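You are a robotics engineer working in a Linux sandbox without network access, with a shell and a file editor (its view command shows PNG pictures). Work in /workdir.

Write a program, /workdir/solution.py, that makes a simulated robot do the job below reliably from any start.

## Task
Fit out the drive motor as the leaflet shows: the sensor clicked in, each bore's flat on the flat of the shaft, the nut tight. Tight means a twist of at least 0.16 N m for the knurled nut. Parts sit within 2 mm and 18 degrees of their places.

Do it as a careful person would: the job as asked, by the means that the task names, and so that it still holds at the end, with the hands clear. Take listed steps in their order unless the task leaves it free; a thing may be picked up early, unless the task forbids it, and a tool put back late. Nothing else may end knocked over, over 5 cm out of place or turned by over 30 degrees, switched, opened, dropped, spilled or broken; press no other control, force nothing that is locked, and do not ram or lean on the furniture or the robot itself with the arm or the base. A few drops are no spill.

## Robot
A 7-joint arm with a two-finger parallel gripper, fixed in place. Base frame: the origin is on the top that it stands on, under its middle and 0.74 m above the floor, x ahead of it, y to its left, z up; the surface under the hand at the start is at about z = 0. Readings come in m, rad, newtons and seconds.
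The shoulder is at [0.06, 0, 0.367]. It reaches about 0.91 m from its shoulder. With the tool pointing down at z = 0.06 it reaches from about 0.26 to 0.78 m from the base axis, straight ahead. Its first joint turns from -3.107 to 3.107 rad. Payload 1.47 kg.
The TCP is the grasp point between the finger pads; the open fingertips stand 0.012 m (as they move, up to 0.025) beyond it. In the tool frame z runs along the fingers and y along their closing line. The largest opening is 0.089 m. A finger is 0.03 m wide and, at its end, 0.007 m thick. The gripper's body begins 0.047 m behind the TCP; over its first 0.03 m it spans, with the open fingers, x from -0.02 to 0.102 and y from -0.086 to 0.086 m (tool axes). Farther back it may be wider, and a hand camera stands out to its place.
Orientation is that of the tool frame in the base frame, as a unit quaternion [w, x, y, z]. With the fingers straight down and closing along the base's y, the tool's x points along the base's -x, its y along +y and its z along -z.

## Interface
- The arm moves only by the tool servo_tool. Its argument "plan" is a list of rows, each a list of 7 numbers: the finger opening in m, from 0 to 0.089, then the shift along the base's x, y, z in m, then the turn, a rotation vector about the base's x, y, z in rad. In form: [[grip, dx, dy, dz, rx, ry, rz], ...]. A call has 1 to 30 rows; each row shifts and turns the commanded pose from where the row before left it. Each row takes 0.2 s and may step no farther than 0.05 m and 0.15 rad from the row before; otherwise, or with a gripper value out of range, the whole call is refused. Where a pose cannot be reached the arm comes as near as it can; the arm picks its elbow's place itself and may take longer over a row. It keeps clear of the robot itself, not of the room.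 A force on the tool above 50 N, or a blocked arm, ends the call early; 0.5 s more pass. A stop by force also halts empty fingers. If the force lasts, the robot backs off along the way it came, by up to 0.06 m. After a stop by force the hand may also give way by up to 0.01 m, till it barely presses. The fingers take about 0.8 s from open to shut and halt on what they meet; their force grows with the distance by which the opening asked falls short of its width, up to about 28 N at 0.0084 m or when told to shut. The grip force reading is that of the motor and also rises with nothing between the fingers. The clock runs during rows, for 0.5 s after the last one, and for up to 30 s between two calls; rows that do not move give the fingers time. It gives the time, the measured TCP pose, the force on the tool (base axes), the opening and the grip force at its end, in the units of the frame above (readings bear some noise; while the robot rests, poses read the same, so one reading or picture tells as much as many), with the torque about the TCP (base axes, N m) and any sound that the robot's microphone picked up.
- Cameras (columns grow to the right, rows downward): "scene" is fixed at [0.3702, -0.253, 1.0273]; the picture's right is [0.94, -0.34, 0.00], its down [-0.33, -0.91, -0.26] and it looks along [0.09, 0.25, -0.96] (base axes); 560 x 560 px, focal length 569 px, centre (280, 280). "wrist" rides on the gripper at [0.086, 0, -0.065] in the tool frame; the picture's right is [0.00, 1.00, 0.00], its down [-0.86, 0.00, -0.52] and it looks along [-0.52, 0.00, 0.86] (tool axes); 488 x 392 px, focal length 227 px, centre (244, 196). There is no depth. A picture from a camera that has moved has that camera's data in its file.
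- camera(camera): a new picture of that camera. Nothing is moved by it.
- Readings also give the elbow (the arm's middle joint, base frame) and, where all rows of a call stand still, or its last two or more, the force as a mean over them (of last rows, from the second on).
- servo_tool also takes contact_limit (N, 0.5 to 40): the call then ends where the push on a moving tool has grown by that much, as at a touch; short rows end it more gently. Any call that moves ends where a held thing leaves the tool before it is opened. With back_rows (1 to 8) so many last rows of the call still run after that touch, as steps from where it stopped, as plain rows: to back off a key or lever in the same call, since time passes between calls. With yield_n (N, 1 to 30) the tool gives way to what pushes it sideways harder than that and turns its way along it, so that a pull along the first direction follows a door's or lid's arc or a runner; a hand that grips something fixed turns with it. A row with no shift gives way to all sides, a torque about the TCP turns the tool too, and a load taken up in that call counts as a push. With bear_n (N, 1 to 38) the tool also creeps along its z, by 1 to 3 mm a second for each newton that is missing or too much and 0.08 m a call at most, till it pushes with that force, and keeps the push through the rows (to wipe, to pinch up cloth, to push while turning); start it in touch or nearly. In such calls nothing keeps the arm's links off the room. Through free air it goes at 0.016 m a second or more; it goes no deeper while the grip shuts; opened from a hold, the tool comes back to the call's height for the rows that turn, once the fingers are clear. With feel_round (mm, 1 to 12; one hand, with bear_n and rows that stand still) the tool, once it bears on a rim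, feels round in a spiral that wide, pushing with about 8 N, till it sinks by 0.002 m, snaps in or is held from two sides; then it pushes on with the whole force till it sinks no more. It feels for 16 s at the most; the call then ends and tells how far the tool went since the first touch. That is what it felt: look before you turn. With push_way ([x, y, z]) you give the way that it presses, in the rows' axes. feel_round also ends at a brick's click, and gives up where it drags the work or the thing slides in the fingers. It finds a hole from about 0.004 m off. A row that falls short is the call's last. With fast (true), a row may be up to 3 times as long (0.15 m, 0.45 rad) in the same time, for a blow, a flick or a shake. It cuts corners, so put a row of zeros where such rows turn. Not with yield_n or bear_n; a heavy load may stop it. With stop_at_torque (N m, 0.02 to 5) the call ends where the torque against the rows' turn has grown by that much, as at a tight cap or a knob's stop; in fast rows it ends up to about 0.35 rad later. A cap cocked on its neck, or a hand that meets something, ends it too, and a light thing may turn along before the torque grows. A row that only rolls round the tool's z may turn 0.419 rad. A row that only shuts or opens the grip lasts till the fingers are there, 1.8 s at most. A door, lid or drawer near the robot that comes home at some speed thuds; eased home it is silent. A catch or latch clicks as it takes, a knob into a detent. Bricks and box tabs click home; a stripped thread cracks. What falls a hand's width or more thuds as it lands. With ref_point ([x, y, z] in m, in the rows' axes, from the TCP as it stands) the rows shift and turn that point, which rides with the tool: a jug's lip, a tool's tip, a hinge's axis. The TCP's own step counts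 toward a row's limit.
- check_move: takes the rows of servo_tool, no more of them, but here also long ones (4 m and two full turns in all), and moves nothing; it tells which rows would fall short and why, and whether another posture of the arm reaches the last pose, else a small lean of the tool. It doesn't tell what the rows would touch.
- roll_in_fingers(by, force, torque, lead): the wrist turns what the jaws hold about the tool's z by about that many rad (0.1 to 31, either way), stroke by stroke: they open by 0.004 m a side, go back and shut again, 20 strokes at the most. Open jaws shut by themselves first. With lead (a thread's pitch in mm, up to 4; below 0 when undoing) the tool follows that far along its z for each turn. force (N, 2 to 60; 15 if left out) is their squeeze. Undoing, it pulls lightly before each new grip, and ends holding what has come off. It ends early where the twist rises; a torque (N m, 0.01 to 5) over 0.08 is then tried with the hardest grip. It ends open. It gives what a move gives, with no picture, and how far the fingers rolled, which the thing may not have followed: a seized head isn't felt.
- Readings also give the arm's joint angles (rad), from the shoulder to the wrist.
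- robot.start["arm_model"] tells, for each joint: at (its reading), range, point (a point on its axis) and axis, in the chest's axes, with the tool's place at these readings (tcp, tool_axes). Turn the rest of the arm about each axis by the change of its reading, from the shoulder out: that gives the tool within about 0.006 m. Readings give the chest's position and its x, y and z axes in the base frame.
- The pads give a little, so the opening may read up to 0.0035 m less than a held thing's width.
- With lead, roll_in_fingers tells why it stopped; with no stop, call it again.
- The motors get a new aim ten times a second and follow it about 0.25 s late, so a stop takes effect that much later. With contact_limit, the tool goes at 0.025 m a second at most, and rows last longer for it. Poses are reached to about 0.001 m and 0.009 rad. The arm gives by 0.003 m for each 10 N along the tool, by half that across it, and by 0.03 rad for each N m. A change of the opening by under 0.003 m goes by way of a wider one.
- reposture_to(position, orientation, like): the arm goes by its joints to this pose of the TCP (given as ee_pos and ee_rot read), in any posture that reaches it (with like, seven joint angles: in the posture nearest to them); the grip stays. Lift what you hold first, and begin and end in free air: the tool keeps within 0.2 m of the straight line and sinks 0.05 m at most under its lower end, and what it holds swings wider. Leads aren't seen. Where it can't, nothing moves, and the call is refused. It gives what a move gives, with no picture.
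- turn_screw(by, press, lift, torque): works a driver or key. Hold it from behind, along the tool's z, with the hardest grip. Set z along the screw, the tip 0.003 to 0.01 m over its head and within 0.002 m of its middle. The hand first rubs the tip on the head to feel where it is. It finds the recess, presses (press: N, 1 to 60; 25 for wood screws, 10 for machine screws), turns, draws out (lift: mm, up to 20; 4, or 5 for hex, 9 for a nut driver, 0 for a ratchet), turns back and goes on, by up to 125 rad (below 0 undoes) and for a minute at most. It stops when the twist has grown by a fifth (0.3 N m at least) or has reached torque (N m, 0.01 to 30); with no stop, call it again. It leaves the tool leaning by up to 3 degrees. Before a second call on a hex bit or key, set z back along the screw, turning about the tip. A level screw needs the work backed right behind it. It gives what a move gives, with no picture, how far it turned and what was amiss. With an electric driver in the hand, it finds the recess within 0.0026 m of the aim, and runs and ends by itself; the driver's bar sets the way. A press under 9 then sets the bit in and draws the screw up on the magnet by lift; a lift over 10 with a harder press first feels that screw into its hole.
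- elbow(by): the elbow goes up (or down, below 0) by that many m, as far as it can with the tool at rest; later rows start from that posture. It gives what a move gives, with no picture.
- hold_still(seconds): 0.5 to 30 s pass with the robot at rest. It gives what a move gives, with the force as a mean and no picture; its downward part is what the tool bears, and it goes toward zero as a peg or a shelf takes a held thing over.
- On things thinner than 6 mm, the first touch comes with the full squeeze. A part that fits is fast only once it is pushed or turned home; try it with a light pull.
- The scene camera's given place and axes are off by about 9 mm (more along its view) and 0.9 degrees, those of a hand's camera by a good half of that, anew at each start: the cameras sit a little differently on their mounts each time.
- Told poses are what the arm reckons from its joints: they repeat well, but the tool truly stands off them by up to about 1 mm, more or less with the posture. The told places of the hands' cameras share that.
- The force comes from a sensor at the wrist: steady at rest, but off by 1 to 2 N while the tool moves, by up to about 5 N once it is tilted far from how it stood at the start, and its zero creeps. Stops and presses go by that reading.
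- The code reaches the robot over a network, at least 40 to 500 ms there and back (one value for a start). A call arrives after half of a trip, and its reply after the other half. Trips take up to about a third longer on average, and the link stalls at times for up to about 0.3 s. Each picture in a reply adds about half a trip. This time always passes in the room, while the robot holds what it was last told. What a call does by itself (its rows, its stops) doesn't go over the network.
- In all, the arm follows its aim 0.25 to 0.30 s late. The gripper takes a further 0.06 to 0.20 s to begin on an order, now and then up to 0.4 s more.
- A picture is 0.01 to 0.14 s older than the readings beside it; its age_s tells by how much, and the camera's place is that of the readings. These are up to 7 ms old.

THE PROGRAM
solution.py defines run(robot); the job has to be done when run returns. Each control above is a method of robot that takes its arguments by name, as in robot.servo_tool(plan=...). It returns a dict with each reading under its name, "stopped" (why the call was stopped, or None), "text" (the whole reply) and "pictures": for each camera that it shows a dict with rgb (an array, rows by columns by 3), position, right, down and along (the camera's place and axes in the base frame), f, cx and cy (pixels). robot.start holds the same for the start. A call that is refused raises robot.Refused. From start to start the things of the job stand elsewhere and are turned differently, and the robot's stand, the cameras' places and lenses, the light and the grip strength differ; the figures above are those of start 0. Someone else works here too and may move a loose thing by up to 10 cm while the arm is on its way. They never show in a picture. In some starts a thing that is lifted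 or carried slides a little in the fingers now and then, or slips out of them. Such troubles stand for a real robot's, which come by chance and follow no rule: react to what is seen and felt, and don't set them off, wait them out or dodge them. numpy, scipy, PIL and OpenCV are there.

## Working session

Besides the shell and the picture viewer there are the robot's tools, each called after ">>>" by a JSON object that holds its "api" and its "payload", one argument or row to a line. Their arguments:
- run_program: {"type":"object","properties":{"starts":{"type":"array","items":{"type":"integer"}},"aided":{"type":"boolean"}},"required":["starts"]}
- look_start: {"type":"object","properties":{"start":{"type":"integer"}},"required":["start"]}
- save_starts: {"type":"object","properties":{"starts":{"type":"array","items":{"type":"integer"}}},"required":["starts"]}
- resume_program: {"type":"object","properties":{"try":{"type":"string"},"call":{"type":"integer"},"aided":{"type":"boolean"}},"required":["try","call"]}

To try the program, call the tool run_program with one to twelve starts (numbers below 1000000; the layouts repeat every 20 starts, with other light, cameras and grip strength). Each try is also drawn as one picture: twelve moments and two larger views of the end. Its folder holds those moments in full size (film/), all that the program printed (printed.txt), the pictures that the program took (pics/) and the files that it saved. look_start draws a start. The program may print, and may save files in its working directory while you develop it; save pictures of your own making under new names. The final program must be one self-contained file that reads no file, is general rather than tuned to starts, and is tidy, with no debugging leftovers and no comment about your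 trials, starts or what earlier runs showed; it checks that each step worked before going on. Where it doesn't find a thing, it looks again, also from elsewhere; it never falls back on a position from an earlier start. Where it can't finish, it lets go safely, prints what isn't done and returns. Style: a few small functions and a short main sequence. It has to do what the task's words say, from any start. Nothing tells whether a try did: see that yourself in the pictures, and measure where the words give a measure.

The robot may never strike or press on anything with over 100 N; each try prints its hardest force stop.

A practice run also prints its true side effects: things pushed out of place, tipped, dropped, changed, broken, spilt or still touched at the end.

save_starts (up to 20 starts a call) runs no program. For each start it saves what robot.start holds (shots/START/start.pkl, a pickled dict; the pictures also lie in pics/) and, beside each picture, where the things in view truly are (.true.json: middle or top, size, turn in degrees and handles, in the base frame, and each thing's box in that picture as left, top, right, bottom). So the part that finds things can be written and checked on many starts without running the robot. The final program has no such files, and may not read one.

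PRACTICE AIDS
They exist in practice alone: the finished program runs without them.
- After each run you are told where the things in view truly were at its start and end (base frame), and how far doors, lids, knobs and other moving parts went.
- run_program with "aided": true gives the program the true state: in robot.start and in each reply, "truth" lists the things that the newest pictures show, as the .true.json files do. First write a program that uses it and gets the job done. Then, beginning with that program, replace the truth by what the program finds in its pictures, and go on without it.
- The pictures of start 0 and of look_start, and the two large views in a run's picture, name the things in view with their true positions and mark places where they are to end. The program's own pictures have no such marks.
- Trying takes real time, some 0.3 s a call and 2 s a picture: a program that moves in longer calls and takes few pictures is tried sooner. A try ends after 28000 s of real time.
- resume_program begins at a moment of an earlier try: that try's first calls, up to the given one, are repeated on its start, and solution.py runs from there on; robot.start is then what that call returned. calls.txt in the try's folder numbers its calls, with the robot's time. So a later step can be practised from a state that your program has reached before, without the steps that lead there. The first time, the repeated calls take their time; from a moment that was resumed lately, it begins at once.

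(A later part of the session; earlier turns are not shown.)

```bash
cd /workdir && cat dev/build.sh dev/p1_vision.py dev/p3_parts.py
```

```text
cd /workdir; cat dev/p1_vision.py dev/p3_parts.py dev/p2_hand.py dev/p4_room.py dev/p5_job.py dev/dbg.py | sed "s/@DROP@/${1:-0}/" > solution.py; python3 -c "import ast;ast.parse(open('solution.py').read())"; wc -l solution.py
from collections import namedtuple
from functools import cached_property

import cv2
import numpy as np
from scipy.ndimage import maximum_filter
from scipy.optimize import least_squares
from scipy.spatial.transform import Rotation

UP = np.array([0.0, 0.0, 1.0])
SHOULDER = np.array([0.06, 0.0, 0.367])
PLATE_HALF, PLATE_Z = 0.070, 0.007
FACE_R, FACE_Z = 0.041, 0.085
SOCKET_X, SOCKET_HALF, SOCKET_Z = 0.031, (0.0082, 0.0102), 0.094
STUD_R, SHAFT_Z, STUD_Z = 0.0039, 0.172, 0.194
CELL = 0.002
MOUNT_SPREAD = np.array([0.008] * 3 + [0.004] * 3)


def rot(vector):
    return Rotation.from_rotvec(vector).as_matrix()


def wrap(angle):
    return (angle + np.pi) % (2 * np.pi) - np.pi


def heading(angle):
    return np.stack([np.cos(angle), np.sin(angle), 0 * angle], -1)


def grid(centre, half, step, z=0.0):
    ticks = np.arange(-round(half / step), round(half / step) + 1) * step
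    x, y = np.meshgrid(centre[0] + ticks, centre[1] + ticks, indexing="ij")
    return np.stack([x, y, np.full_like(x, z)], -1)


class View:
    """A picture and its camera; mount corrects the told camera pose (turn, shift)."""

    def __init__(self, picture, mount=np.zeros(6)):
        self.picture = picture
        self.rgb = np.asarray(picture["rgb"], np.float32)
        self.logs = np.log(self.rgb + 12)
        self.set_mount(mount)

    def set_mount(self, mount):
        told = np.array([self.picture[k] for k in ("right", "down", "along")], float).T
        self.axes = told @ rot(mount[:3])
        self.eye = np.asarray(self.picture["position"], float) + told @ mount[3:]

    @cached_property
    def tone(self):
        """Each pixel's tones relative to the table near it, and as a fourth number whether it is table."""
        tone = tones(cv2.GaussianBlur(self.rgb, (0, 0), 0.7), table_colour(self)).astype(np.float32)
        weight = bare_table(tone, 0.06)
        table = cv2.GaussianBlur(tone * weight[..., None], (0, 0), 15)
        tone -= table / (cv2.GaussianBlur(weight, (0, 0), 15)[..., None] + 0.01)
        return np.dstack([tone, bare_table(tone, 0.085)])

    def bare(self, points):
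        return self.read(self.project(points), self.tone)[..., 3] > 0.5

    def project(self, points):
        local = (points - self.eye) @ self.axes
        scale = self.picture["f"] / np.maximum(local[..., 2:], 1e-3)
        return local[..., :2] * scale + [self.picture["cx"] - 0.5, self.picture["cy"] - 0.5]

    def read(self, pixels, image=None):
        """Colours at the pixels; NaN outside the picture."""
        shape = pixels.shape[:-1]
        where = np.clip(pixels, -9, 9999).reshape(-1, shape[-1], 2).astype(np.float32)
        found = cv2.remap(self.rgb if image is None else image, where, None, cv2.INTER_CUBIC,
                          borderMode=cv2.BORDER_CONSTANT, borderValue=(np.nan,) * 4)
        return found.reshape(*shape, -1)

    def colours(self, points):
        return self.read(self.project(points))

    def trace(self, outline):
        """Pixels of an outline and the unit normals to it."""
        pixels = self.project(outline)
        run = pixels[..., 1, :] - pixels[..., 0, :]
        run /= np.linalg.norm(run, axis=-1, keepdims=True) + 1e-12
        return pixels[..., 0, :], run[..., ::-1] * [1, -1]

    def contrast(self, outline):
        """How clearly the picture shows an edge at each point of an outline (0 to 1)."""
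        pixels, normals = self.trace(outline)
        step = self.read(pixels + normals, self.logs) - self.read(pixels - normals, self.logs)
        return np.nan_to_num(np.tanh(np.linalg.norm(step, axis=-1) / 0.35))

    def edges(self, outline, reach):
        """The strongest edge within reach of each outline point: pixel, normal, whether there is one."""
        pixels, normals = self.trace(outline)
        ticks = np.arange(-reach - 1, reach + 1.1, 0.25)
        profile = self.read(pixels[:, None] + normals[:, None] * ticks[:, None])
        slope = np.nan_to_num(np.linalg.norm(profile[:, 6:] - profile[:, :-6], axis=-1))
        peak = slope.argmax(1)
        inner, rows = np.clip(peak, 1, slope.shape[1] - 2), np.arange(len(peak))
        left, top, right = (slope[rows, inner + k] for k in (-1, 0, 1))
        offset = ticks[inner + 3] + 0.125 * (left - right) / np.minimum(left + right - 2 * top, -1e-3)
        found = (peak == inner) & (top > 4 + 0.08 * np.nan_to_num(profile).mean((1, 2)))
        return pixels + normals * offset[:, None], normals, found


def ring(radius, z, count=40):
    """An outline is an array of points, each paired with a close neighbour along the edge."""
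    angles = np.linspace(0, 2 * np.pi, count, endpoint=False)[:, None] + [0, 1e-3]
    return radius * heading(angles) + UP * z


def line(start, end, count=8):
    shares = np.linspace(0.15, 0.85, count)[:, None, None] + np.array([[0], [1e-3]])
    return np.asarray(start) * (1 - shares) + np.asarray(end) * shares


def box_outline(centre_x, half, low, high, eye, lid=False):
    """The silhouette of an upright box; with lid, the near edges of its top too."""
    corners = np.array([[1, -1, 0], [1, 1, 0], [-1, 1, 0], [-1, -1, 0]]) * [*half, 0] + [centre_x, 0, 0]
    faces = [np.cross(corners[i] - corners[i - 1], UP) @ (eye - corners[i]) > 0 for i in range(4)]
    lines = []
    for i, corner in enumerate(corners):
        for z in [low] + [high] * lid if faces[i] else [high]:
            lines.append(line(corners[i - 1] + UP * z, corner + UP * z))
        if faces[i] != faces[(i + 1) % 4]:
            lines.append(line(corner + UP * low, corner + UP * high))
    return np.vstack(lines)


def placed(outline, pose):
    """pose: x, y, z, yaw and, if given, tilts about the base's x and y."""
    tilt = rot([*pose[4:6], 0]) if len(pose) > 4 else np.eye(3)
    return outline @ (tilt @ rot(UP * pose[3])).T + pose[:3]


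def seen_from(view, pose):
    """The camera's place in a thing's own frame."""
    return (view.eye - pose[:3]) @ rot(UP * pose[3])


def snap(views, outlines, pose, spread, reaches, mount=None):
    """Fit a pose (and with mount, the camera's mount too) so that outlines lie on the pictures' edges.

    spread is the doubt in each number. Returns them fitted, and the share of points on an edge.
    """
    prior = values = np.r_[pose, [] if mount is None else mount]
    size = len(pose)

    def misses(values):
        if mount is not None:
            for view in views:
                view.set_mount(values[size:])
        return np.concatenate([((view.project(placed(outline[:, 0], values[:size])) - pixels) * normals).sum(1)[found]
                               for view, outline, (pixels, normals, found) in zip(views, outlines, edges)])

    def cost(steps):
        return np.r_[np.arcsinh(misses(prior + steps * spread) / 0.3), steps]

    for reach in reaches:
        edges = [view.edges(placed(outline, values[:size]), reach) for view, outline in zip(views, outlines)]
        values = prior + spread * least_squares(cost, (values - prior) / spread, loss="soft_l1", f_scale=2).x
        good = (abs(misses(values)) < 0.7).sum()
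    return values, good / sum(map(len, outlines))


def table_colour(view):
    """The colour of the tan top, which serves as white balance."""
    seen = cv2.blur(view.rgb, (5, 5))[::4, ::4].reshape(-1, 3) + 1
    red, green, blue = seen.T
    warm = (red > 1.15 * blue) & (green > 1.1 * blue) & (green > 60)
    paleness = blue / (red + green)
    return np.median(seen[warm & (paleness <= np.median(paleness[warm]))] if warm.any() else seen, 0)


def tones(colours, table):
    """Log brightness, blueness and redness, all relative to the table."""
    r, g, b = np.moveaxis(np.log((np.maximum(colours, 0) + 4) / (table + 4)), -1, 0)
    return np.stack([(r + g + b) / 3, b - (r + g) / 2, r - g], -1)


def bare_table(tone, most_blue):
    """1 on large patches of the table's tone, else 0."""
    light, blue, red = np.moveaxis(tone, -1, 0)
    alike = (light > -0.9) & (blue > -0.28) & (blue < most_blue) & (abs(red) < 0.14)
    _, labels, stats, _ = cv2.connectedComponentsWithStats(alike.astype(np.uint8), connectivity=4)
    return (alike & (stats[labels, cv2.CC_STAT_AREA] > 2000)).astype(np.float32)


def spot_motor(view):
    """Best place for a pale disc over a dark green plate, and how well it matches (0 to 1)."""
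    table, step = table_colour(view), 0.004
    floor = grid([0.3, 0.0], 0.8, step, PLATE_Z)
    light, blue, red = np.moveaxis(tones(view.colours(floor), table), -1, 0)
    green = (light < -0.3) & (blue > 0.1) & (red < -0.15)
    light, blue, red = np.moveaxis(tones(view.colours(floor + UP * (FACE_Z - PLATE_Z)), table), -1, 0)
    pale = (light > -0.25) & (blue > 0.13) & (abs(red + 0.09) < 0.07)
    radius = np.linalg.norm(grid([0, 0], 0.072, step), axis=-1)

    def share(mask, ring):
        return cv2.filter2D(mask.astype(np.float32), -1, ring.astype(np.float32) / ring.sum())

    score = share(green, (radius > 0.05) & (radius < 0.068)) * share(pale, radius < 0.038)
    best = np.unravel_index(score.argmax(), score.shape)
    return floor[best] * [1, 1, 0], float(score[best])


def motor_outline(eye):
    side = np.arctan2(eye[1], eye[0]) + np.array([1, -1]) * np.arccos(STUD_R / np.hypot(*eye[:2]))
    stud = [line(p + UP * SHAFT_Z, p + UP * STUD_Z, 14) for p in STUD_R * heading(side)]
    plate = box_outline(0, (PLATE_HALF, PLATE_HALF), 0.001, PLATE_Z, eye)
    outline = np.vstack([plate[abs(plate[:, 0, 2] - plate[:, 1, 2]) < 1e-9], ring(FACE_R, FACE_Z, 48),
                         box_outline(SOCKET_X, SOCKET_HALF, FACE_Z, SOCKET_Z, eye)])
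    for radius, levels in ((FACE_R + 0.002, np.arange(0.01, FACE_Z, 0.005)), (0.008, np.arange(0.1, STUD_Z, 0.005))):
        for z in levels:
            points = outline[:, 0]
            passing = points + (eye - points) * (z - points[:, 2:]) / (eye[2] - points[:, 2:])
            outline = outline[(points[:, 2] > z) | (np.hypot(passing[:, 0], passing[:, 1]) > radius)]
    return np.vstack([outline, *stud, ring(0.003, STUD_Z, 12)])


def fit_motor(views, guess):
    """Motor pose, camera mount and quality of fit, from views taken all round the shaft."""
    centres = []
    for view in views:
        shifts = grid(guess, 0.024, 0.001).reshape(-1, 3)
        centres.append(shifts[view.contrast(ring(FACE_R, FACE_Z) + shifts[:, None, None]).mean(1).argmax()])
    marks = [view.project(centre + UP * FACE_Z) for view, centre in zip(views, centres)]

    def misses(values):
        for view in views:
            view.set_mount(values[2:])
        seen = [view.project(np.r_[values[:2], FACE_Z]) for view in views]
        return np.r_[np.ravel(seen) - np.ravel(marks), values[2:] / MOUNT_SPREAD]

    values = least_squares(misses, np.r_[np.mean(centres, 0)[:2], np.zeros(6)], loss="soft_l1", x_scale=0.001).x

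    def support(yaw):
        pose = np.r_[values[:2], 0, yaw]
        rim = box_outline(SOCKET_X, np.subtract(SOCKET_HALF, 0.001), SOCKET_Z, SOCKET_Z, np.array([SOCKET_X, 0, 1]))
        return sum(view.contrast(placed(motor_outline(seen_from(view, pose)), pose)).mean()
                   - 0.3 * np.nanmean(view.read(view.project(placed(rim[:, 0], pose)), view.logs)) for view in views)

    pose = np.r_[values[:2], 0, max(np.radians(np.arange(0, 360, 2)), key=support)]
    outlines = [motor_outline(seen_from(view, pose)) for view in views]
    spread = np.r_[0.01, 0.01, 1e-4, 0.1, MOUNT_SPREAD]
    values, quality = snap(views, outlines, pose, spread, (4, 3, 2, 1.5), values[2:])
    return values[:4], values[4:], quality


# rim, deck: outer radius and its height; hub: gripped radius; tip: fingertips over the part's foot;
# lean: most that the hand may lean while fitting it; entry, seat: height of its foot on the motor
# once lowered and at the end; tone: its look against the table.
Part = namedtuple("Part", "name rim deck hub height bore keyed tip lean entry seat tone")
SENSOR, SPACER, DISC, FAN, FLYWHEEL, PULLEY, WASHER, NUT = PARTS = (
    Part("speed sensor", 0.0095, 0.023, 0.008, 0.023, 0.0, True, 0.012, 0.0, 0.085, 0.085, (-0.54, -0.38, 0.86)),
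    Part("shaft spacer", 0.0098, 0.010, 0.0098, 0.010, 0.006, False, 0.002, 0.1, 0.088, 0.088, (-0.05, 0.2, -0.08)),
    Part("magnet disc", 0.0211, 0.003, 0.0118, 0.013, 0.006, True, 0.0055, 0.1, 0.098, 0.098, (-0.54, 0.89, -0.41)),
    Part("cooling fan", 0.039, 0.002, 0.0118, 0.020, 0.006, True, 0.013, 0.1, 0.111, 0.111, (0.23, 0.2, -0.07)),
    Part("iron flywheel", 0.0435, 0.013, 0.0148, 0.024, 0.006, True, 0.0155, 0.1, 0.131, 0.131, (0.1, 0.26, -0.1)),
    Part("belt pulley", 0.0148, 0.020, 0.0148, 0.020, 0.006, True, 0.004, 0.1, 0.155, 0.155, (-0.1, -0.61, 0.11)),
    Part("thrust washer", 0.0128, 0.004, 0.0128, 0.004, 0.0041, False, -0.002, 0.3, 0.177, 0.175, (-1.2, 0.23, -0.11)),
    Part("knurled nut", 0.0146, 0.014, 0.0146, 0.014, 0.0039, False, 0.002, 0.0, 0.186, 0.1795, (0.28, 0.23, -0.1)))
SENSOR_HALF, FLAT_Y, WASHER_STAND = (0.006, 0.008), -0.0046, 0.012
Thing = namedtuple("Thing", "place radius likeness")


def spot_things(view):
    """Small things that stand on bare table, each with its likeness (0 to 1) to every part."""
    floor = grid(view.eye, 0.56, CELL, 0.01)
    tone, bare = view.read(view.project(floor), view.tone)[..., :3], view.bare(floor)
    depth = CELL * cv2.distanceTransform((~bare).astype(np.uint8), cv2.DIST_L2, cv2.DIST_MASK_PRECISE)
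    smooth, things = cv2.GaussianBlur(depth, (0, 0), 1.5), []
    for i, j in np.argwhere((smooth == maximum_filter(smooth, 7)) & (depth > 0.004) & (depth < 0.06)):
        near = np.s_[max(i - 40, 0):i + 41, max(j - 40, 0):j + 41]
        away = np.linalg.norm(floor[near] - floor[i, j], axis=-1)
        radius = depth[near][away < 1.5 * CELL].max()
        free = bare[near][(away > radius + 0.004) & (away < radius + 0.012)].mean()
        colour = np.median(tone[near][away < 0.9 * radius], 0)
        misfits = [np.r_[(colour - part.tone) / [0.35, 0.1, 0.1] / (1 + abs(np.array(part.tone))),
                         (radius - part.rim - 0.0005) / 0.0025, (1 - free) / 0.25] for part in PARTS]
        likeness = np.exp(-0.5 * (np.array(misfits) ** 2).sum(1))
        if likeness.max() > 0.01 and np.isfinite(tone[near][away < radius + 0.004]).all():
            things.append(Thing(floor[i, j] * [1, 1, 0], radius, dict(zip(PARTS, likeness))))
    return things


def part_outline(part, eye):
    if part is SENSOR:
        return box_outline(0, SENSOR_HALF, 0, part.height, eye, lid=True)
    bore = ring(part.bore, part.height, 32)
    if part.keyed:
        bore[..., 1] = np.maximum(bore[..., 1], FLAT_Y)
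    rim = [ring(part.rim, part.deck, 32)] if part.rim > part.hub else []
    return np.vstack([ring(part.hub, part.height, 32), bore, *rim])


def flat_yaw(view, part, pose):
    """The yaw at which the paint mark and the bore's flat show best, and by how much it leads."""
    yaws = np.radians(np.arange(360))

    def logs(xs, ys):
        spots = np.array([[x, y, part.height] for x in xs for y in ys])
        points = np.array([placed(spots, np.r_[pose[:3], yaw, pose[4:]]) for yaw in yaws])
        return view.read(view.project(points), view.logs).mean(1)

    along = (-0.007, -0.008, -0.009, -0.010)
    mark, left, right = (logs(xs, along) for xs in ((-0.0006, 0, 0.0006), (-0.003,), (0.003,)))
    ridge = np.sqrt(np.maximum(((mark - left) * (mark - right)).sum(1), 0))
    flat = logs((-0.002, -0.001, 0.001, 0.002), (-0.0051,)).mean(1)
    score = np.nan_to_num(ridge + 0.5 * flat)
    best = score.argmax()
    return yaws[best], score[best] - score[abs(wrap(yaws - yaws[best])) > 0.7].max()


def level(reach):
    """A search over a level surface: the shifts to try, and the doubt in each number of a pose."""
    return grid([0, 0], reach, 0.0007).reshape(-1, 3), np.array([0.003, 0.003, 1e-6, 1e-4, 1e-4, 1e-4])


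def plumb(low, high, play=1e-6):
    """The same for a search up and down."""
    return np.arange(low, high, 0.0005)[:, None] * UP, np.array([play, play, 0.003, 1e-4, 1e-4, 1e-4])


def fit_part(view, part, guess, search, turns=(0.0,)):
    """A part's pose (foot, yaw, tilts) near a guess, and the quality of the fit (0 to 1)."""
    shifts, spread = search
    poses = [guess + [0, 0, 0, turn, 0, 0] for turn in turns]
    scores = [view.contrast(placed(part_outline(part, seen_from(view, pose)), pose) + shifts[:, None, None]).mean(1)
              for pose in poses]
    turn, shift = np.unravel_index(np.argmax(scores), np.shape(scores))
    pose, spread = poses[turn] + np.r_[shifts[shift], 0, 0, 0], spread + [0, 0, 0, 0.2 * (len(turns) > 1), 0, 0]
    for reaches in ((2,), (1.5, 1.5)):
        pose, quality = snap([view], [part_outline(part, seen_from(view, pose))], pose, spread, reaches)
        if part.keyed and part.bore:
            pose[3], lead = flat_yaw(view, part, pose)
    return pose, quality
```

```bash
cd /workdir && cat dev/p2_hand.py dev/p4_room.py
```

```text
OPEN = 0.089
TIP = 0.025
TRAVEL_Z = 0.27
MAX_ROLL = 2.8


def bearing(point):
    return np.arctan2(point[1] - SHOULDER[1], point[0] - SHOULDER[0])


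def tool_axes(yaw, lean=0.0):
    """Fingers down with the camera on the side of yaw; lean tips the fingers toward that side."""
    return rot(UP * yaw) @ rot([0, -lean, 0]) @ np.diag([1.0, -1.0, -1.0])


class Hand:
    """Moves the tool and keeps the last reply. A move gives True if nothing stopped it."""

    def __init__(self, robot):
        self.robot, self.opening, self.mount, self.snapped = robot, OPEN, np.zeros(6), False
        self.note(robot.start)

    def note(self, reply):
        self.reply, self.position = reply, np.array(reply["ee_pos"])
        self.axes = Rotation.from_quat(np.roll(reply["ee_rot"], -1)).as_matrix()
        self.yaw, self.lean = np.arctan2(self.axes[0, 1], -self.axes[1, 1]), np.arcsin(self.axes[2, 0])
        self.snapped |= "snap" in str(reply.get("heard"))
        return not reply.get("stopped") and "out of reach" not in reply["text"]

    def send(self, steps, rest=0, **options):
        plan = [[float(v) for v in (self.opening, *step)] for step in [*steps, *np.zeros((rest, 6))]]
        return all(self.note(self.robot.servo_tool(plan=plan[first:first + 30], **options))
                   for first in range(0, len(plan), 30))

    def grip(self, opening):
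        self.opening = opening
        return self.send([], rest=3)

    def shift(self, way, turn=0.0, step=0.04, **options):
        count = int(max(np.linalg.norm(way) / step, abs(turn) / 0.13)) + 1
        return self.send([np.r_[way, UP * turn] / count] * count, **options)

    def go(self, position, yaw, lean=0.0, step=0.04, **options):
        """Go straight to a pose, turning the way that keeps the last joint in its range."""
        turn, tip, way = wrap(yaw - self.yaw), lean - self.lean, position - self.position
        roll = self.reply["joint angles"][6] + wrap(bearing(position) - bearing(self.position)) - turn
        turn += 2 * np.pi * np.sign(roll) * (abs(roll) > 3.3)
        count = int(max(np.linalg.norm(way) / step, np.hypot(turn, tip) / 0.12)) + 1
        stages = [self.axes] + [tool_axes(self.yaw + turn * k, self.lean + tip * k) for k in np.arange(1, count + 1) / count]
        return self.send([np.r_[way / count, Rotation.from_matrix(after @ before.T).as_rotvec()]
                          for before, after in zip(stages, stages[1:])], **options)

    def travel(self, position, yaw, lean=0.0, height=TRAVEL_Z):
        """Go up, across at a height that clears the motor, and down to a pose."""
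        def above(point):
            out = (point - SHOULDER)[:2]
            return np.r_[SHOULDER[:2] + out * min(1, 0.66 / np.linalg.norm(out)), max(height, point[2])]

        return (self.shift(above(self.position) - self.position)
                and (np.allclose(above(position), position) or self.go(above(position), yaw, lean))
                and self.go(position, yaw, lean, rest=2))

    def swing(self, position, yaw):
        """Go through free air to an upright pose with the elbow up."""
        like = [bearing(position), 0, 0, 2.0, 0, 1.1, wrap(bearing(position) - yaw)]
        try:
            return self.note(self.robot.reposture_to(
                position=[float(v) for v in position], like=[float(v) for v in like],
                orientation=np.roll(Rotation.from_matrix(tool_axes(yaw)).as_quat(), 1).tolist()))
        except self.robot.Refused:
            return self.go(position, yaw)

    def rise(self, z):
        return self.shift(UP * max(z - self.position[2], 0))

    def holds(self, width):
        return abs(self.reply["grip_width"] - width) < 0.003

    def look(self, camera="wrist"):
        picture = self.robot.camera(camera=camera)["pictures"][camera]
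        return View(picture, self.mount if camera == "wrist" else np.zeros(6))


def find_motor(hand):
    """Find the motor and, by looking at it from all sides, the hand camera's true mount."""
    hand.rise(0.40)
    for way in (None, 0.0, -0.8, 0.8, -0.4, 0.4):
        if way is not None:
            hand.swing(SHOULDER + 0.3 * heading(np.array(way)) + UP * 0.06, way + 2.6)
        guess, score = max(map(spot_motor, (hand.look("scene"), hand.look())), key=lambda spot: spot[1])
        log('spot', guess, score)  # dbg
        if score < 0.25 or not 0.2 < np.linalg.norm(guess[:2] - SHOULDER[:2]) < 0.65:
            continue
        hand.swing(guess + UP * 0.36, bearing(guess))
        guess, score = spot_motor(hand.look())
        log('spot2', guess, score)  # dbg
        if score < 0.25:
            continue
        views = []
        for roll, z in ((2.2, 0.28), (0.75, 0.225), (-0.75, 0.28), (-2.2, 0.225)):
            hand.go(guess + UP * z, bearing(guess) + roll, rest=2)
            views.append(hand.look())
        motor, mount, quality = fit_motor(views, guess)
        log('motor', motor, mount, quality)  # dbg
        if quality > 0.5:
            hand.mount = mount
            return motor
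        hand.rise(0.40)
    return None


STAND_MIDDLE, STAND_HALF, STAND_Z = np.array([0.0, 0.043, 0.0, 0.0]), (0.137, 0.174), 0.102
REACH = 0.215, 0.70
SLOPE = 1.4
SPARE = 0.014


def apart(place, other):
    return np.linalg.norm(place[..., :2] - other[:2], axis=-1)


def disc_gap(points, place, radius, top):
    return np.maximum(apart(points, place) - radius, points[..., 2] - top)


def box_gap(points, pose, half, top):
    local = (points - pose[:3]) @ rot(UP * pose[3])
    return np.maximum((abs(local[..., :2]) - half).max(-1), points[..., 2] - top)


def distance_to(mask, step):
    return step * cv2.distanceTransform((~mask).astype(np.uint8), cv2.DIST_L2, cv2.DIST_MASK_PRECISE)


class Room:
    """What stands round the motor: small things as discs, bulky ones such as the leaflet as slopes."""

    def __init__(self, motor):
        self.motor, self.things, self.blocked, self.depth = motor, [], [], None
        self.floor = grid(motor, 0.7, 0.005)
        self.stack = [(motor, 0.066, 0.05), (motor, FACE_R + 0.002, SOCKET_Z), (motor, 0.006, STUD_Z)]

    def survey(self, hand):
        """Look outward all round from above the motor."""
        hand.opening, views = OPEN, []
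        for roll in np.linspace(-2.6, 2.6, 6) * (1 if hand.reply["joint angles"][6] > 0 else -1):
            yaw = bearing(self.motor) + roll
            hand.go(self.motor[:3] + UP * 0.36 - 0.1 * heading(yaw), yaw, rest=1)
            views.append(hand.look())
        self.things = [thing for view in views for thing in spot_things(view)]
        depth = distance_to(np.any([view.bare(self.floor) for view in views], 0), 0.005)
        self.depth = np.where(depth > 0.05, depth, 0.05 - distance_to(depth > 0.05, 0.005))

    def forget(self, place):
        self.things = [thing for thing in self.things if apart(thing.place, place) > 0.015]

    def guess(self, part, tried):
        """Where the thing most like this part was seen, or None; places tried before count for less."""
        rivals = PARTS[PARTS.index(part):]
        alike = [thing for thing in self.things if thing.likeness[part] >= max(0.005, *map(thing.likeness.get, rivals))]
        best = max(alike, default=None, key=lambda thing: thing.likeness[part] * 0.2 ** sum(
            apart(thing.place, place) < 0.012 for place in tried))
        log('   guess', *[(t.place[:2], round(t.likeness[part], 3)) for t in alike])  # dbg
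        return None if best is None else best.place + UP * WASHER_STAND * (part is WASHER)

    def gap(self, points, target):
        """How far each point is from everything but the thing at target."""
        cells = np.clip(np.round((points - self.floor[0, 0]) / 0.005).astype(int), 0, len(self.floor) - 1)
        depth = self.depth[cells[..., 0], cells[..., 1]]
        gaps = [np.maximum(-depth, (points[..., 2] - SLOPE * depth) / np.hypot(1, SLOPE)),
                box_gap(points, STAND_MIDDLE, STAND_HALF, STAND_Z), box_gap(points, self.motor, PLATE_HALF, 0.011)]
        gaps += [disc_gap(points, *disc) for disc in self.stack]
        gaps += [disc_gap(points, thing.place, thing.radius, 0.024) for thing in self.things
                 if apart(thing.place, target) > 0.018]
        return np.min(gaps, 0)

    def free_place(self, near):
        """An open spot in easy reach."""
        room = np.minimum(self.gap(self.floor, near), 0.07) + np.minimum(self.gap(self.floor + UP * 0.07, near), 0.12)
        score = room - 0.1 * apart(self.floor, near) - (abs(apart(self.floor, SHOULDER) - 0.46) > 0.17)
        return self.floor[np.unravel_index(score.argmax(), score.shape)]


def hand_points(opening):
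    """Points on the hand's outside in the tool frame: fingers, links, body, the box on it and the camera."""
    half = opening / 2
    boxes = [((-0.015, 0.015), (half, half + 0.009), (0.0, TIP)), ((-0.015, 0.015), (half, half + 0.016), (-0.02, 0.007)),
             ((-0.018, 0.018), (half, half + 0.054), (-0.07, -0.025)), ((-0.038, 0.038), (0, 0.056), (-0.2, -0.07)),
             ((-0.058, -0.03), (0, 0.028), (-0.11, -0.07)), ((0.02, 0.106), (0, 0.018), (-0.1, -0.047))]
    points = np.vstack([np.stack(np.meshgrid(np.linspace(*x, 6), np.linspace(*y, 4), z), -1).reshape(-1, 3)
                        for x, y, z in boxes])
    return np.vstack([points, points * [1, -1, 1]])


Grasp = namedtuple("Grasp", "position yaw lean width direct")


def plan_grasp(room, part, pose, near_yaw):
    """The clearest way to take a part, or None; direct tells that it can go onto the motor in that grip."""
    best, least = None, np.inf
    for lean in (0.0, 0.1, -0.1, 0.2, -0.2, 0.3, -0.3):
        for turn in np.arange(4) * np.pi / 2 if part is SENSOR else near_yaw - pose[3] + np.arange(48) * np.pi / 24:
            across = part is SENSOR and abs(np.sin(turn)) > 0.5
            yaw, width = pose[3] + turn, 2 * SENSOR_HALF[0] if across else 2 * part.hub
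            axes = tool_axes(yaw, lean)
            position = np.r_[pose[:2], max(pose[2] + part.tip, 0.001) + 0.015 * abs(lean)] - TIP * axes[:, 2]
            roll = abs(wrap(bearing(position) - yaw))
            if not REACH[0] < apart(position - 0.27 * axes[:, 2], SHOULDER) < REACH[1] or roll > MAX_ROLL:
                continue
            roll_there = abs(wrap(bearing(room.motor) - room.motor[3] - turn)) if part.keyed and part.bore else 0
            direct = abs(lean) <= part.lean and not across and roll_there < MAX_ROLL
            gap = room.gap(position + hand_points(width + SPARE) @ axes.T, pose).min()
            blocks = sum(apart(position, old.position) < 0.02 and abs(wrap(yaw - old.yaw)) < 0.5 for old in room.blocked)
            cost = (-min(gap, 0.015) + (gap < 0.002) + blocks + 0.03 * (not direct) + 0.04 * abs(lean)
                    + 0.002 * max(roll, roll_there, 1.5) + 0.004 * min(abs(wrap(yaw - near_yaw)), 0.5))
            if gap > -0.004 and cost < least:
                best, least = Grasp(position, yaw, lean, width, direct), cost
                best_gap = gap  # dbg
    log('   plan', part.name, best, best and round(best_gap, 4))  # dbg
    return best
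```

```bash
cd /workdir && cat dev/p5_job.py dev/dbg.py dev/lib.py dev/events.py dev/show.sh
```

```text
HOVER = 0.05
CARRY_Z = 0.215
CHECK_Z = 0.235
LOWEST_OVER_STUD = 0.149
TRIES = 8


def seat_of(part, motor):
    return np.r_[placed(np.array([SOCKET_X * (part is SENSOR), 0, part.seat]), motor), motor[3], 0, 0]


def locate(hand, room, part, place):
    """Come to hover over a part that was seen at a place; gives its pose and the grasp, or None."""
    pose, yaw = np.r_[place[:3], bearing(place), 0, 0], bearing(place)
    turns = np.arange(-1.5, 1.6, 0.1) if part is SENSOR else (0.0,)
    for looks in range(4):
        grasp = plan_grasp(room, NUT if part is SENSOR and not looks else part, pose, yaw)
        if grasp is None:
            return None
        hover, yaw = grasp.position - HOVER * tool_axes(grasp.yaw, grasp.lean)[:, 2], grasp.yaw
        if looks and np.linalg.norm(hover - hand.position) < 0.015 and abs(wrap(yaw - hand.yaw)) < 0.15:
            return pose, grasp
        hand.opening = grasp.width + SPARE
        if not hand.travel(hover, yaw, grasp.lean):
            say(hand, 'travel failed')  # dbg
            return None
        view = hand.look()
        pose, quality = fit_part(view, part, pose, level(0.014), turns)
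        if 0.01 < pose[2] < 0.02 and view.bare(np.r_[pose[:2], 0.002] + 0.011 * heading(np.array([hand.yaw])))[0]:
            pose, quality = fit_part(view, part, pose * [1, 1, 0, 1, 1, 1], level(0.014))
        compare(hand, part, pose, quality)  # dbg
        if quality < 0.25:
            return None
    return None


class Held:
    """A part in the fingers. Its pose is followed in the pictures of the hand camera, which rides along."""

    def __init__(self, hand, part, pose, grasp):
        self.hand, self.part, self.grasp = hand, part, grasp
        self.fit(hand.look(), pose, level(0.003))

    def fit(self, view, guess, search):
        self.view = view
        self.pose, quality = fit_part(view, self.part, guess, search)
        compare(self.hand, self.part, self.pose, quality)  # dbg
        self.turn = self.pose[3] - self.hand.yaw
        self.offset = (self.hand.position - self.pose[:3]) @ rot(UP * self.hand.yaw)

    def hand_pose(self, goal):
        """The pose of the hand that puts the part's foot at a goal (place, yaw)."""
        yaw = goal[3] - self.turn
        return goal[:3] + rot(UP * yaw) @ self.offset, yaw, self.grasp.lean

    def carry(self, goal):
        """Bring the part to a goal and see how far it has slid; False if it was lost on the way."""
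        done = self.hand.travel(*self.hand_pose(goal), CARRY_Z + self.offset[2])
        say(self.hand, 'carried')  # dbg
        if not done or not self.hand.holds(self.grasp.width):
            return False
        view = self.hand.look()
        foot = view.eye + view.axes @ self.view.axes.T @ (self.pose[:3] - self.view.eye)
        compare(self.hand, self.part, np.r_[foot, self.hand.yaw + self.turn], -1)  # dbg
        self.fit(view, np.r_[foot, self.hand.yaw + self.turn, 0, 0], plumb(-0.014, 0.002))
        return True

    def release(self, z):
        self.hand.send([], rest=3, yield_n=3)
        self.hand.grip(self.grasp.width + SPARE)
        say(self.hand, 'released')  # dbg
        self.hand.rise(z)


def pick(hand, room, part, place):
    """Grip a part where it lies, or give None."""
    found = locate(hand, room, part, place)
    if found is None:
        return None
    pose, grasp = found
    down = HOVER * tool_axes(grasp.yaw, grasp.lean)[:, 2]
    if not (hand.go(grasp.position - 0.8 * down, grasp.yaw, grasp.lean)
            and hand.go(grasp.position, grasp.yaw, grasp.lean, step=0.005, contact_limit=5)):
        room.blocked.append(grasp)
    elif hand.grip(0.0) and hand.holds(grasp.width):
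        say(hand, 'gripped')  # dbg
        room.forget(pose)
        return Held(hand, part, pose, grasp)
    say(hand, 'no grip')  # dbg
    hand.look()  # dbg
    hand.grip(grasp.width + SPARE)
    hand.shift(-down)
    return None


def set_aside(hand, room, held):
    """Put the held part down where it can be taken in a better grip; gives that place, or None."""
    place = room.free_place(held.pose)
    log('   aside', place)  # dbg
    if not held.carry(np.r_[place + UP * 0.03, held.pose[3] + bearing(place) - bearing(held.pose)]):
        return None
    hand.shift(-UP * (held.pose[2] + 0.001), step=0.004, contact_limit=4)
    say(hand, 'set down')  # dbg
    held.release(hand.position[2] + HOVER)
    return place


def lower(hand, held):
    """Lower the held part toward its seat, feeling for the way where it catches; True once it is down."""
    part, down = held.part, held.part.entry + held.offset[2]
    lowest = 0.0 if part is SENSOR else LOWEST_OVER_STUD
    hand.shift(UP * min(max(down - 0.002, lowest) - hand.position[2], 0), step=0.004, contact_limit=9)
    say(hand, 'down %.4f' % down)  # dbg
    for turn in (0.0, 0.0, 0.12, -0.24, None):
        if hand.snapped if part is SENSOR else hand.position[2] < max(down, lowest) + 0.0025:
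            return True
        if turn is None or not hand.holds(held.grasp.width):
            return False
        hand.shift(UP * 0.001, turn * part.keyed)
        hand.send([], rest=3, bear_n=10, feel_round=4, push_way=[0, 0, -1])
        say(hand, 'felt')  # dbg


def tighten(hand):
    for _ in range(6):
        hand.note(hand.robot.roll_in_fingers(by=20, lead=1.25, torque=0.25))
        say(hand, 'rolled')  # dbg
        if hand.reply["stopped"]:
            return "torque asked for" in hand.reply["stopped"]
    return False


def fit_on(hand, room, held):
    """Put the held part on the motor; True if it was felt to go home."""
    part, goal = held.part, seat_of(held.part, room.motor)
    goal[2] = SOCKET_Z + 0.014 if part is SENSOR else CARRY_Z
    if part is SENSOR:
        goal[3] += np.pi * round(held.turn / np.pi)
    elif not part.keyed:
        goal[3] = bearing(goal) + held.turn
    if apart(held.pose, goal) > 0.004 and not held.carry(goal):
        return False
    log('   off goal', (held.pose[:3] - goal[:3]) * 1000, np.degrees(wrap(held.pose[3] - goal[3])))  # dbg
    hand.go(*held.hand_pose(np.r_[goal[:2], held.pose[2], goal[3]]))
    if not lower(hand, held):
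        return False
    hand.look()  # dbg
    done = part is not NUT or tighten(hand)
    held.release(CHECK_Z)
    return done


def see_on_motor(hand, room, part, felt):
    """Look for a part on its seat or caught above it; gives its pose or None."""
    seat = seat_of(part, room.motor)
    for turn in (None, 0.0, 0.8, -0.8)[not felt:]:
        if turn is not None:
            hand.opening = OPEN
            hand.travel(np.r_[seat[:2], CHECK_Z], seat[3] + turn)
        view = hand.look()
        for search, least in ((plumb(-0.002, 0.002, 0.0003), 0.3 if felt else 0.47),
                              (plumb(0.002, STUD_Z + 0.002 - part.seat, 0.001), 0.5)):
            pose, quality = fit_part(view, part, seat, search)
            compare(hand, part, pose, quality)  # dbg
            if quality > least:
                return pose
    return None


def mount_part(hand, room, part):
    """Fetch a part and fit it, starting over from wherever it ends up; True once it is seen seated."""
    tried, place = [], None
    for attempt in range(TRIES):
        hand.part = part.name  # dbg
        log(part.name, attempt)  # dbg
        if place is None:
            hand.travel(room.motor[:3] + UP * 0.33, hand.yaw)
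            if abs(hand.reply["joint angles"][2]) > 0.8:
                hand.swing(hand.position, hand.yaw)
            if attempt or part is SENSOR:
                room.survey(hand)
                log('   note', attempt and hand.seen.get(part.name))  # dbg
            place = room.guess(part, tried)
        if place is None:
            continue
        tried.append(place)
        held, place = pick(hand, room, part, place), None
        if held is None:
            continue
        felt = held.grasp.direct and fit_on(hand, room, held)
        if hand.holds(held.grasp.width):
            place = set_aside(hand, room, held)
            continue
        place = see_on_motor(hand, room, part, felt)
        if place is not None and place[2] < part.seat + 0.0025 and (felt or part not in (SENSOR, NUT)):
            room.stack.append((place, part.rim, part.seat + part.height))
            return True
    return False


def run(robot):
    hand = Hand(robot)
    motor = find_motor(hand)
    room = Room(motor)
    for part in PARTS:
        if not mount_part(hand, room, part):
            print("Not done:", part.name)
            if DROP: continue  # dbg
            break
    hand.rise(0.33)


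import pickle, sys
np.set_printoptions(precision=4, suppress=True, linewidth=200)
_LOG=open("log.txt","w")
def log(*a): print(*a,file=_LOG,flush=True)
_N=[0]
def _look(self, camera="wrist"):
    r=self.robot.camera(camera=camera); picture=r["pictures"][camera]; _N[0]+=1
    self.truth={t['name']:t for t in r.get('truth',[])}
    self.seen=getattr(self,'seen',{}); self.seen.update({k:(t['centre'],t['tilt'],_N[0]) for k,t in self.truth.items()})
    tag=sys._getframe(1).f_code.co_name.strip('<>_')
    pickle.dump(dict(pic=picture,mount=self.mount,truth=self.truth,tag=tag,read={k:v for k,v in self.reply.items() if k not in('pictures','text','truth')},yaw=self.yaw,lean=self.lean,part=getattr(self,'part',None)),open(f'd_{_N[0]:03d}_{camera}_{tag}.pkl','wb'))
    return View(picture, self.mount if camera == "wrist" else np.zeros(6))
Hand.look=_look
def compare(hand, part, pose, quality):
    t=hand.truth.get(part.name)
    if t:
        c=np.array([*t['centre'][:2],t['foot_top_z'][0]]); R=rot(UP*hand.yaw)
        log(f'   #{_N[0]} seen-true(hand axes)',((pose[:3]-c)@R*1000).round(1),'yaw',round(float(np.degrees(wrap(pose[3]-np.radians(t['yaw'])))),1),'q',round(quality,2),'true in hand',((c-hand.position)@R*1000).round(1),round(float(np.degrees(wrap(np.radians(t['yaw'])-hand.yaw))),1),'tilt',t['tilt'])
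    else: log(f'   #{_N[0]} seen',pose,'q',round(quality,2))
def say(hand, tag):
    r=hand.reply
    extra=[l[:200] for l in r['text'].split('\n') if not l.startswith(('clock','ee_','contact_f','ft_','grip_w','finger_f','joint','elbow','chest','mean force'))]
    log(f"   {tag}: t={r['clock']} p={r['ee_pos']} F={r['contact_force']} w={r['grip_width']} q={np.round(r['joint angles'],1).tolist()}",*extra)
import os
DROP=@DROP@
if DROP:
    TRIES=5
    _send=Hand.send; _count={}
    def _drop_send(self, steps, rest=0, **options):
        callers=[sys._getframe(k).f_code.co_name for k in range(1,5)]
        if callers==['go','travel','carry','fit_on'] and np.hypot(*np.sum(steps,0)[:2])>0.03 and _count.get(self.part,0)<DROP:
            _count[self.part]=_count.get(self.part,0)+1
            rng=np.random.default_rng(int(self.reply['clock']*10)); n=len(steps); k=n-1-rng.integers(0,min(4,n)); w=self.reply['grip_width']
            plan=[[float(v) for v in (0.0 if i<k else w+0.008,*s)] for i,s in enumerate(steps)]
            self.note(self.robot.servo_tool(plan=plan[:30])); self.grip(0.0)
            log('   note DROP',round(float(np.hypot(*np.sum(steps[k:],0)[:2])),3),n-k)
            return False
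        return _send(self,steps,rest,**options)
    Hand.send=_drop_send
import sys,pickle,glob,numpy as np,cv2,re,time
sys.path.insert(0,'/workdir/dev')
from mont import *
np.set_printoptions(precision=4, suppress=True, linewidth=200)
SURVEYS=sorted(glob.glob('/workdir/runs/01[123]_start*'))
def load(f): return pickle.load(open(f,'rb'))
def motor_of(run):
    for l in open(run+'/log.txt' if glob.glob(run+'/log.txt') else run+'/printed.txt'):
        if l.startswith('motor ['):
            a=re.findall(r'\[([^\]]*)\]',l); return np.array(a[0].split(),float),np.array(a[1].split(),float)
def truth_of(run):
    T={}
    for f in sorted(glob.glob(run+'/d_*.pkl')): T.update(load(f)['truth'])
    return T
def build():
    import re
    src=''.join(open(f'/workdir/dev/{n}.py').read() for n in ('p1_vision','p3_parts','p2_hand','p4_room','p5_job'))
    exec(re.sub(r'.*# dbg\n','',src),globals())
def true_pose(t): return np.array([*t['centre'][:2],t['foot_top_z'][0],np.radians(t['yaw']),0,0])
def overlay(view,outline,centre,r=40,s=5,colour=(0,255,0)):
    u,v=view.project(np.asarray(centre)); im=np.ascontiguousarray(crop(view.picture['rgb'],u,v,r,s))
    if outline is not None:
        for p in view.project(outline[:,0]): cv2.circle(im,(int(round((p[0]-u+r)*s)),int(round((p[1]-v+r)*s))),1,colour,-1)
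    return im
import sys,re,os,numpy as np
def vec(s): return np.array(s.replace(',',' ').split(),float)
for run in sys.argv[1:]:
    f=run+'/log.txt' if os.path.exists(run+'/log.txt') else run+'/printed.txt'
    out=[];cur=None;g=None;last=None
    for l in open(f):
        m=re.match(r'(\w+ \w+) (\d+)$',l.strip())
        if m and not l.startswith(' '): cur=[m.group(1).split()[1]+m.group(2)];out.append(cur);g=None;continue
        if cur is None: continue
        m=re.search(r'\) \[([^\]]*)\] yaw (\S+) q (\S+) true in hand \[([^\]]*)\] (\S+) tilt (\d+)',l)
        if m:
            h=np.r_[vec(m.group(4)),float(m.group(5))];q=float(m.group(3))
            if last=='gripped': g=h
            elif q==-1 and g is not None:
                d=h-g; d[3]=(d[3]+180)%360-180
                if np.linalg.norm(d[:3])>2.2 or abs(d[3])>3.5 or int(m.group(6))>2: cur.append(f'SLID{d.round(1)}t{m.group(6)}')
            elif 0<q<0.35: cur.append(f'q{q}')
            if 0<q and abs((float(m.group(2))+90)%180-90)>6 and cur[0][:3] in('dis','fan','fly','pul','sen'): cur.append('yaw'+m.group(2))
            if q==0 and np.linalg.norm(vec(m.group(1)))>3: cur.append('OFF['+m.group(1)+']')
            last=None
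        m=re.match(r'   ([a-z ]+)[ \d.]*: t=\S+ p=\[([^\]]*)\]',l)
        if m:
            last=k=m.group(1).strip();p=vec(m.group(2))
            if 'left the tool' in l: cur.append('LEFT'+str(p.round(2))+re.search(r'row \d+',l).group(0))
            elif k in('no grip','travel failed'): cur.append(k.upper()+f'@{p[2]:.3f}')
            elif k=='felt': cur.append('f' if 'sank' in l else 'F')
            elif k=='set down': cur.append('aside')
            elif k not in('gripped','carried','down','rolled','released'): cur.append(k)
        if l.startswith('   note'): cur.append(l[8:].strip())
    print(run.split('/')[-1],' | '.join(' '.join(c) for c in out))
f=$1/log.txt; [ -f $f ] || f=$1/printed.txt
grep -v "^   plan\|^   guess" $f | sed -e 's/the force on the tool changed by as much as was asked/TOUCH/; s/; the commanded pose.*//; s/(hand axes)//; s/the tool went since the first touch/went/; s/it sank and bears again, or is held from two sides/SANK/; s/np.float64//g; s/array//g; s/ q=\[[^]]*\]//; s/stopped in //' | cut -c1-${2:-190}
```

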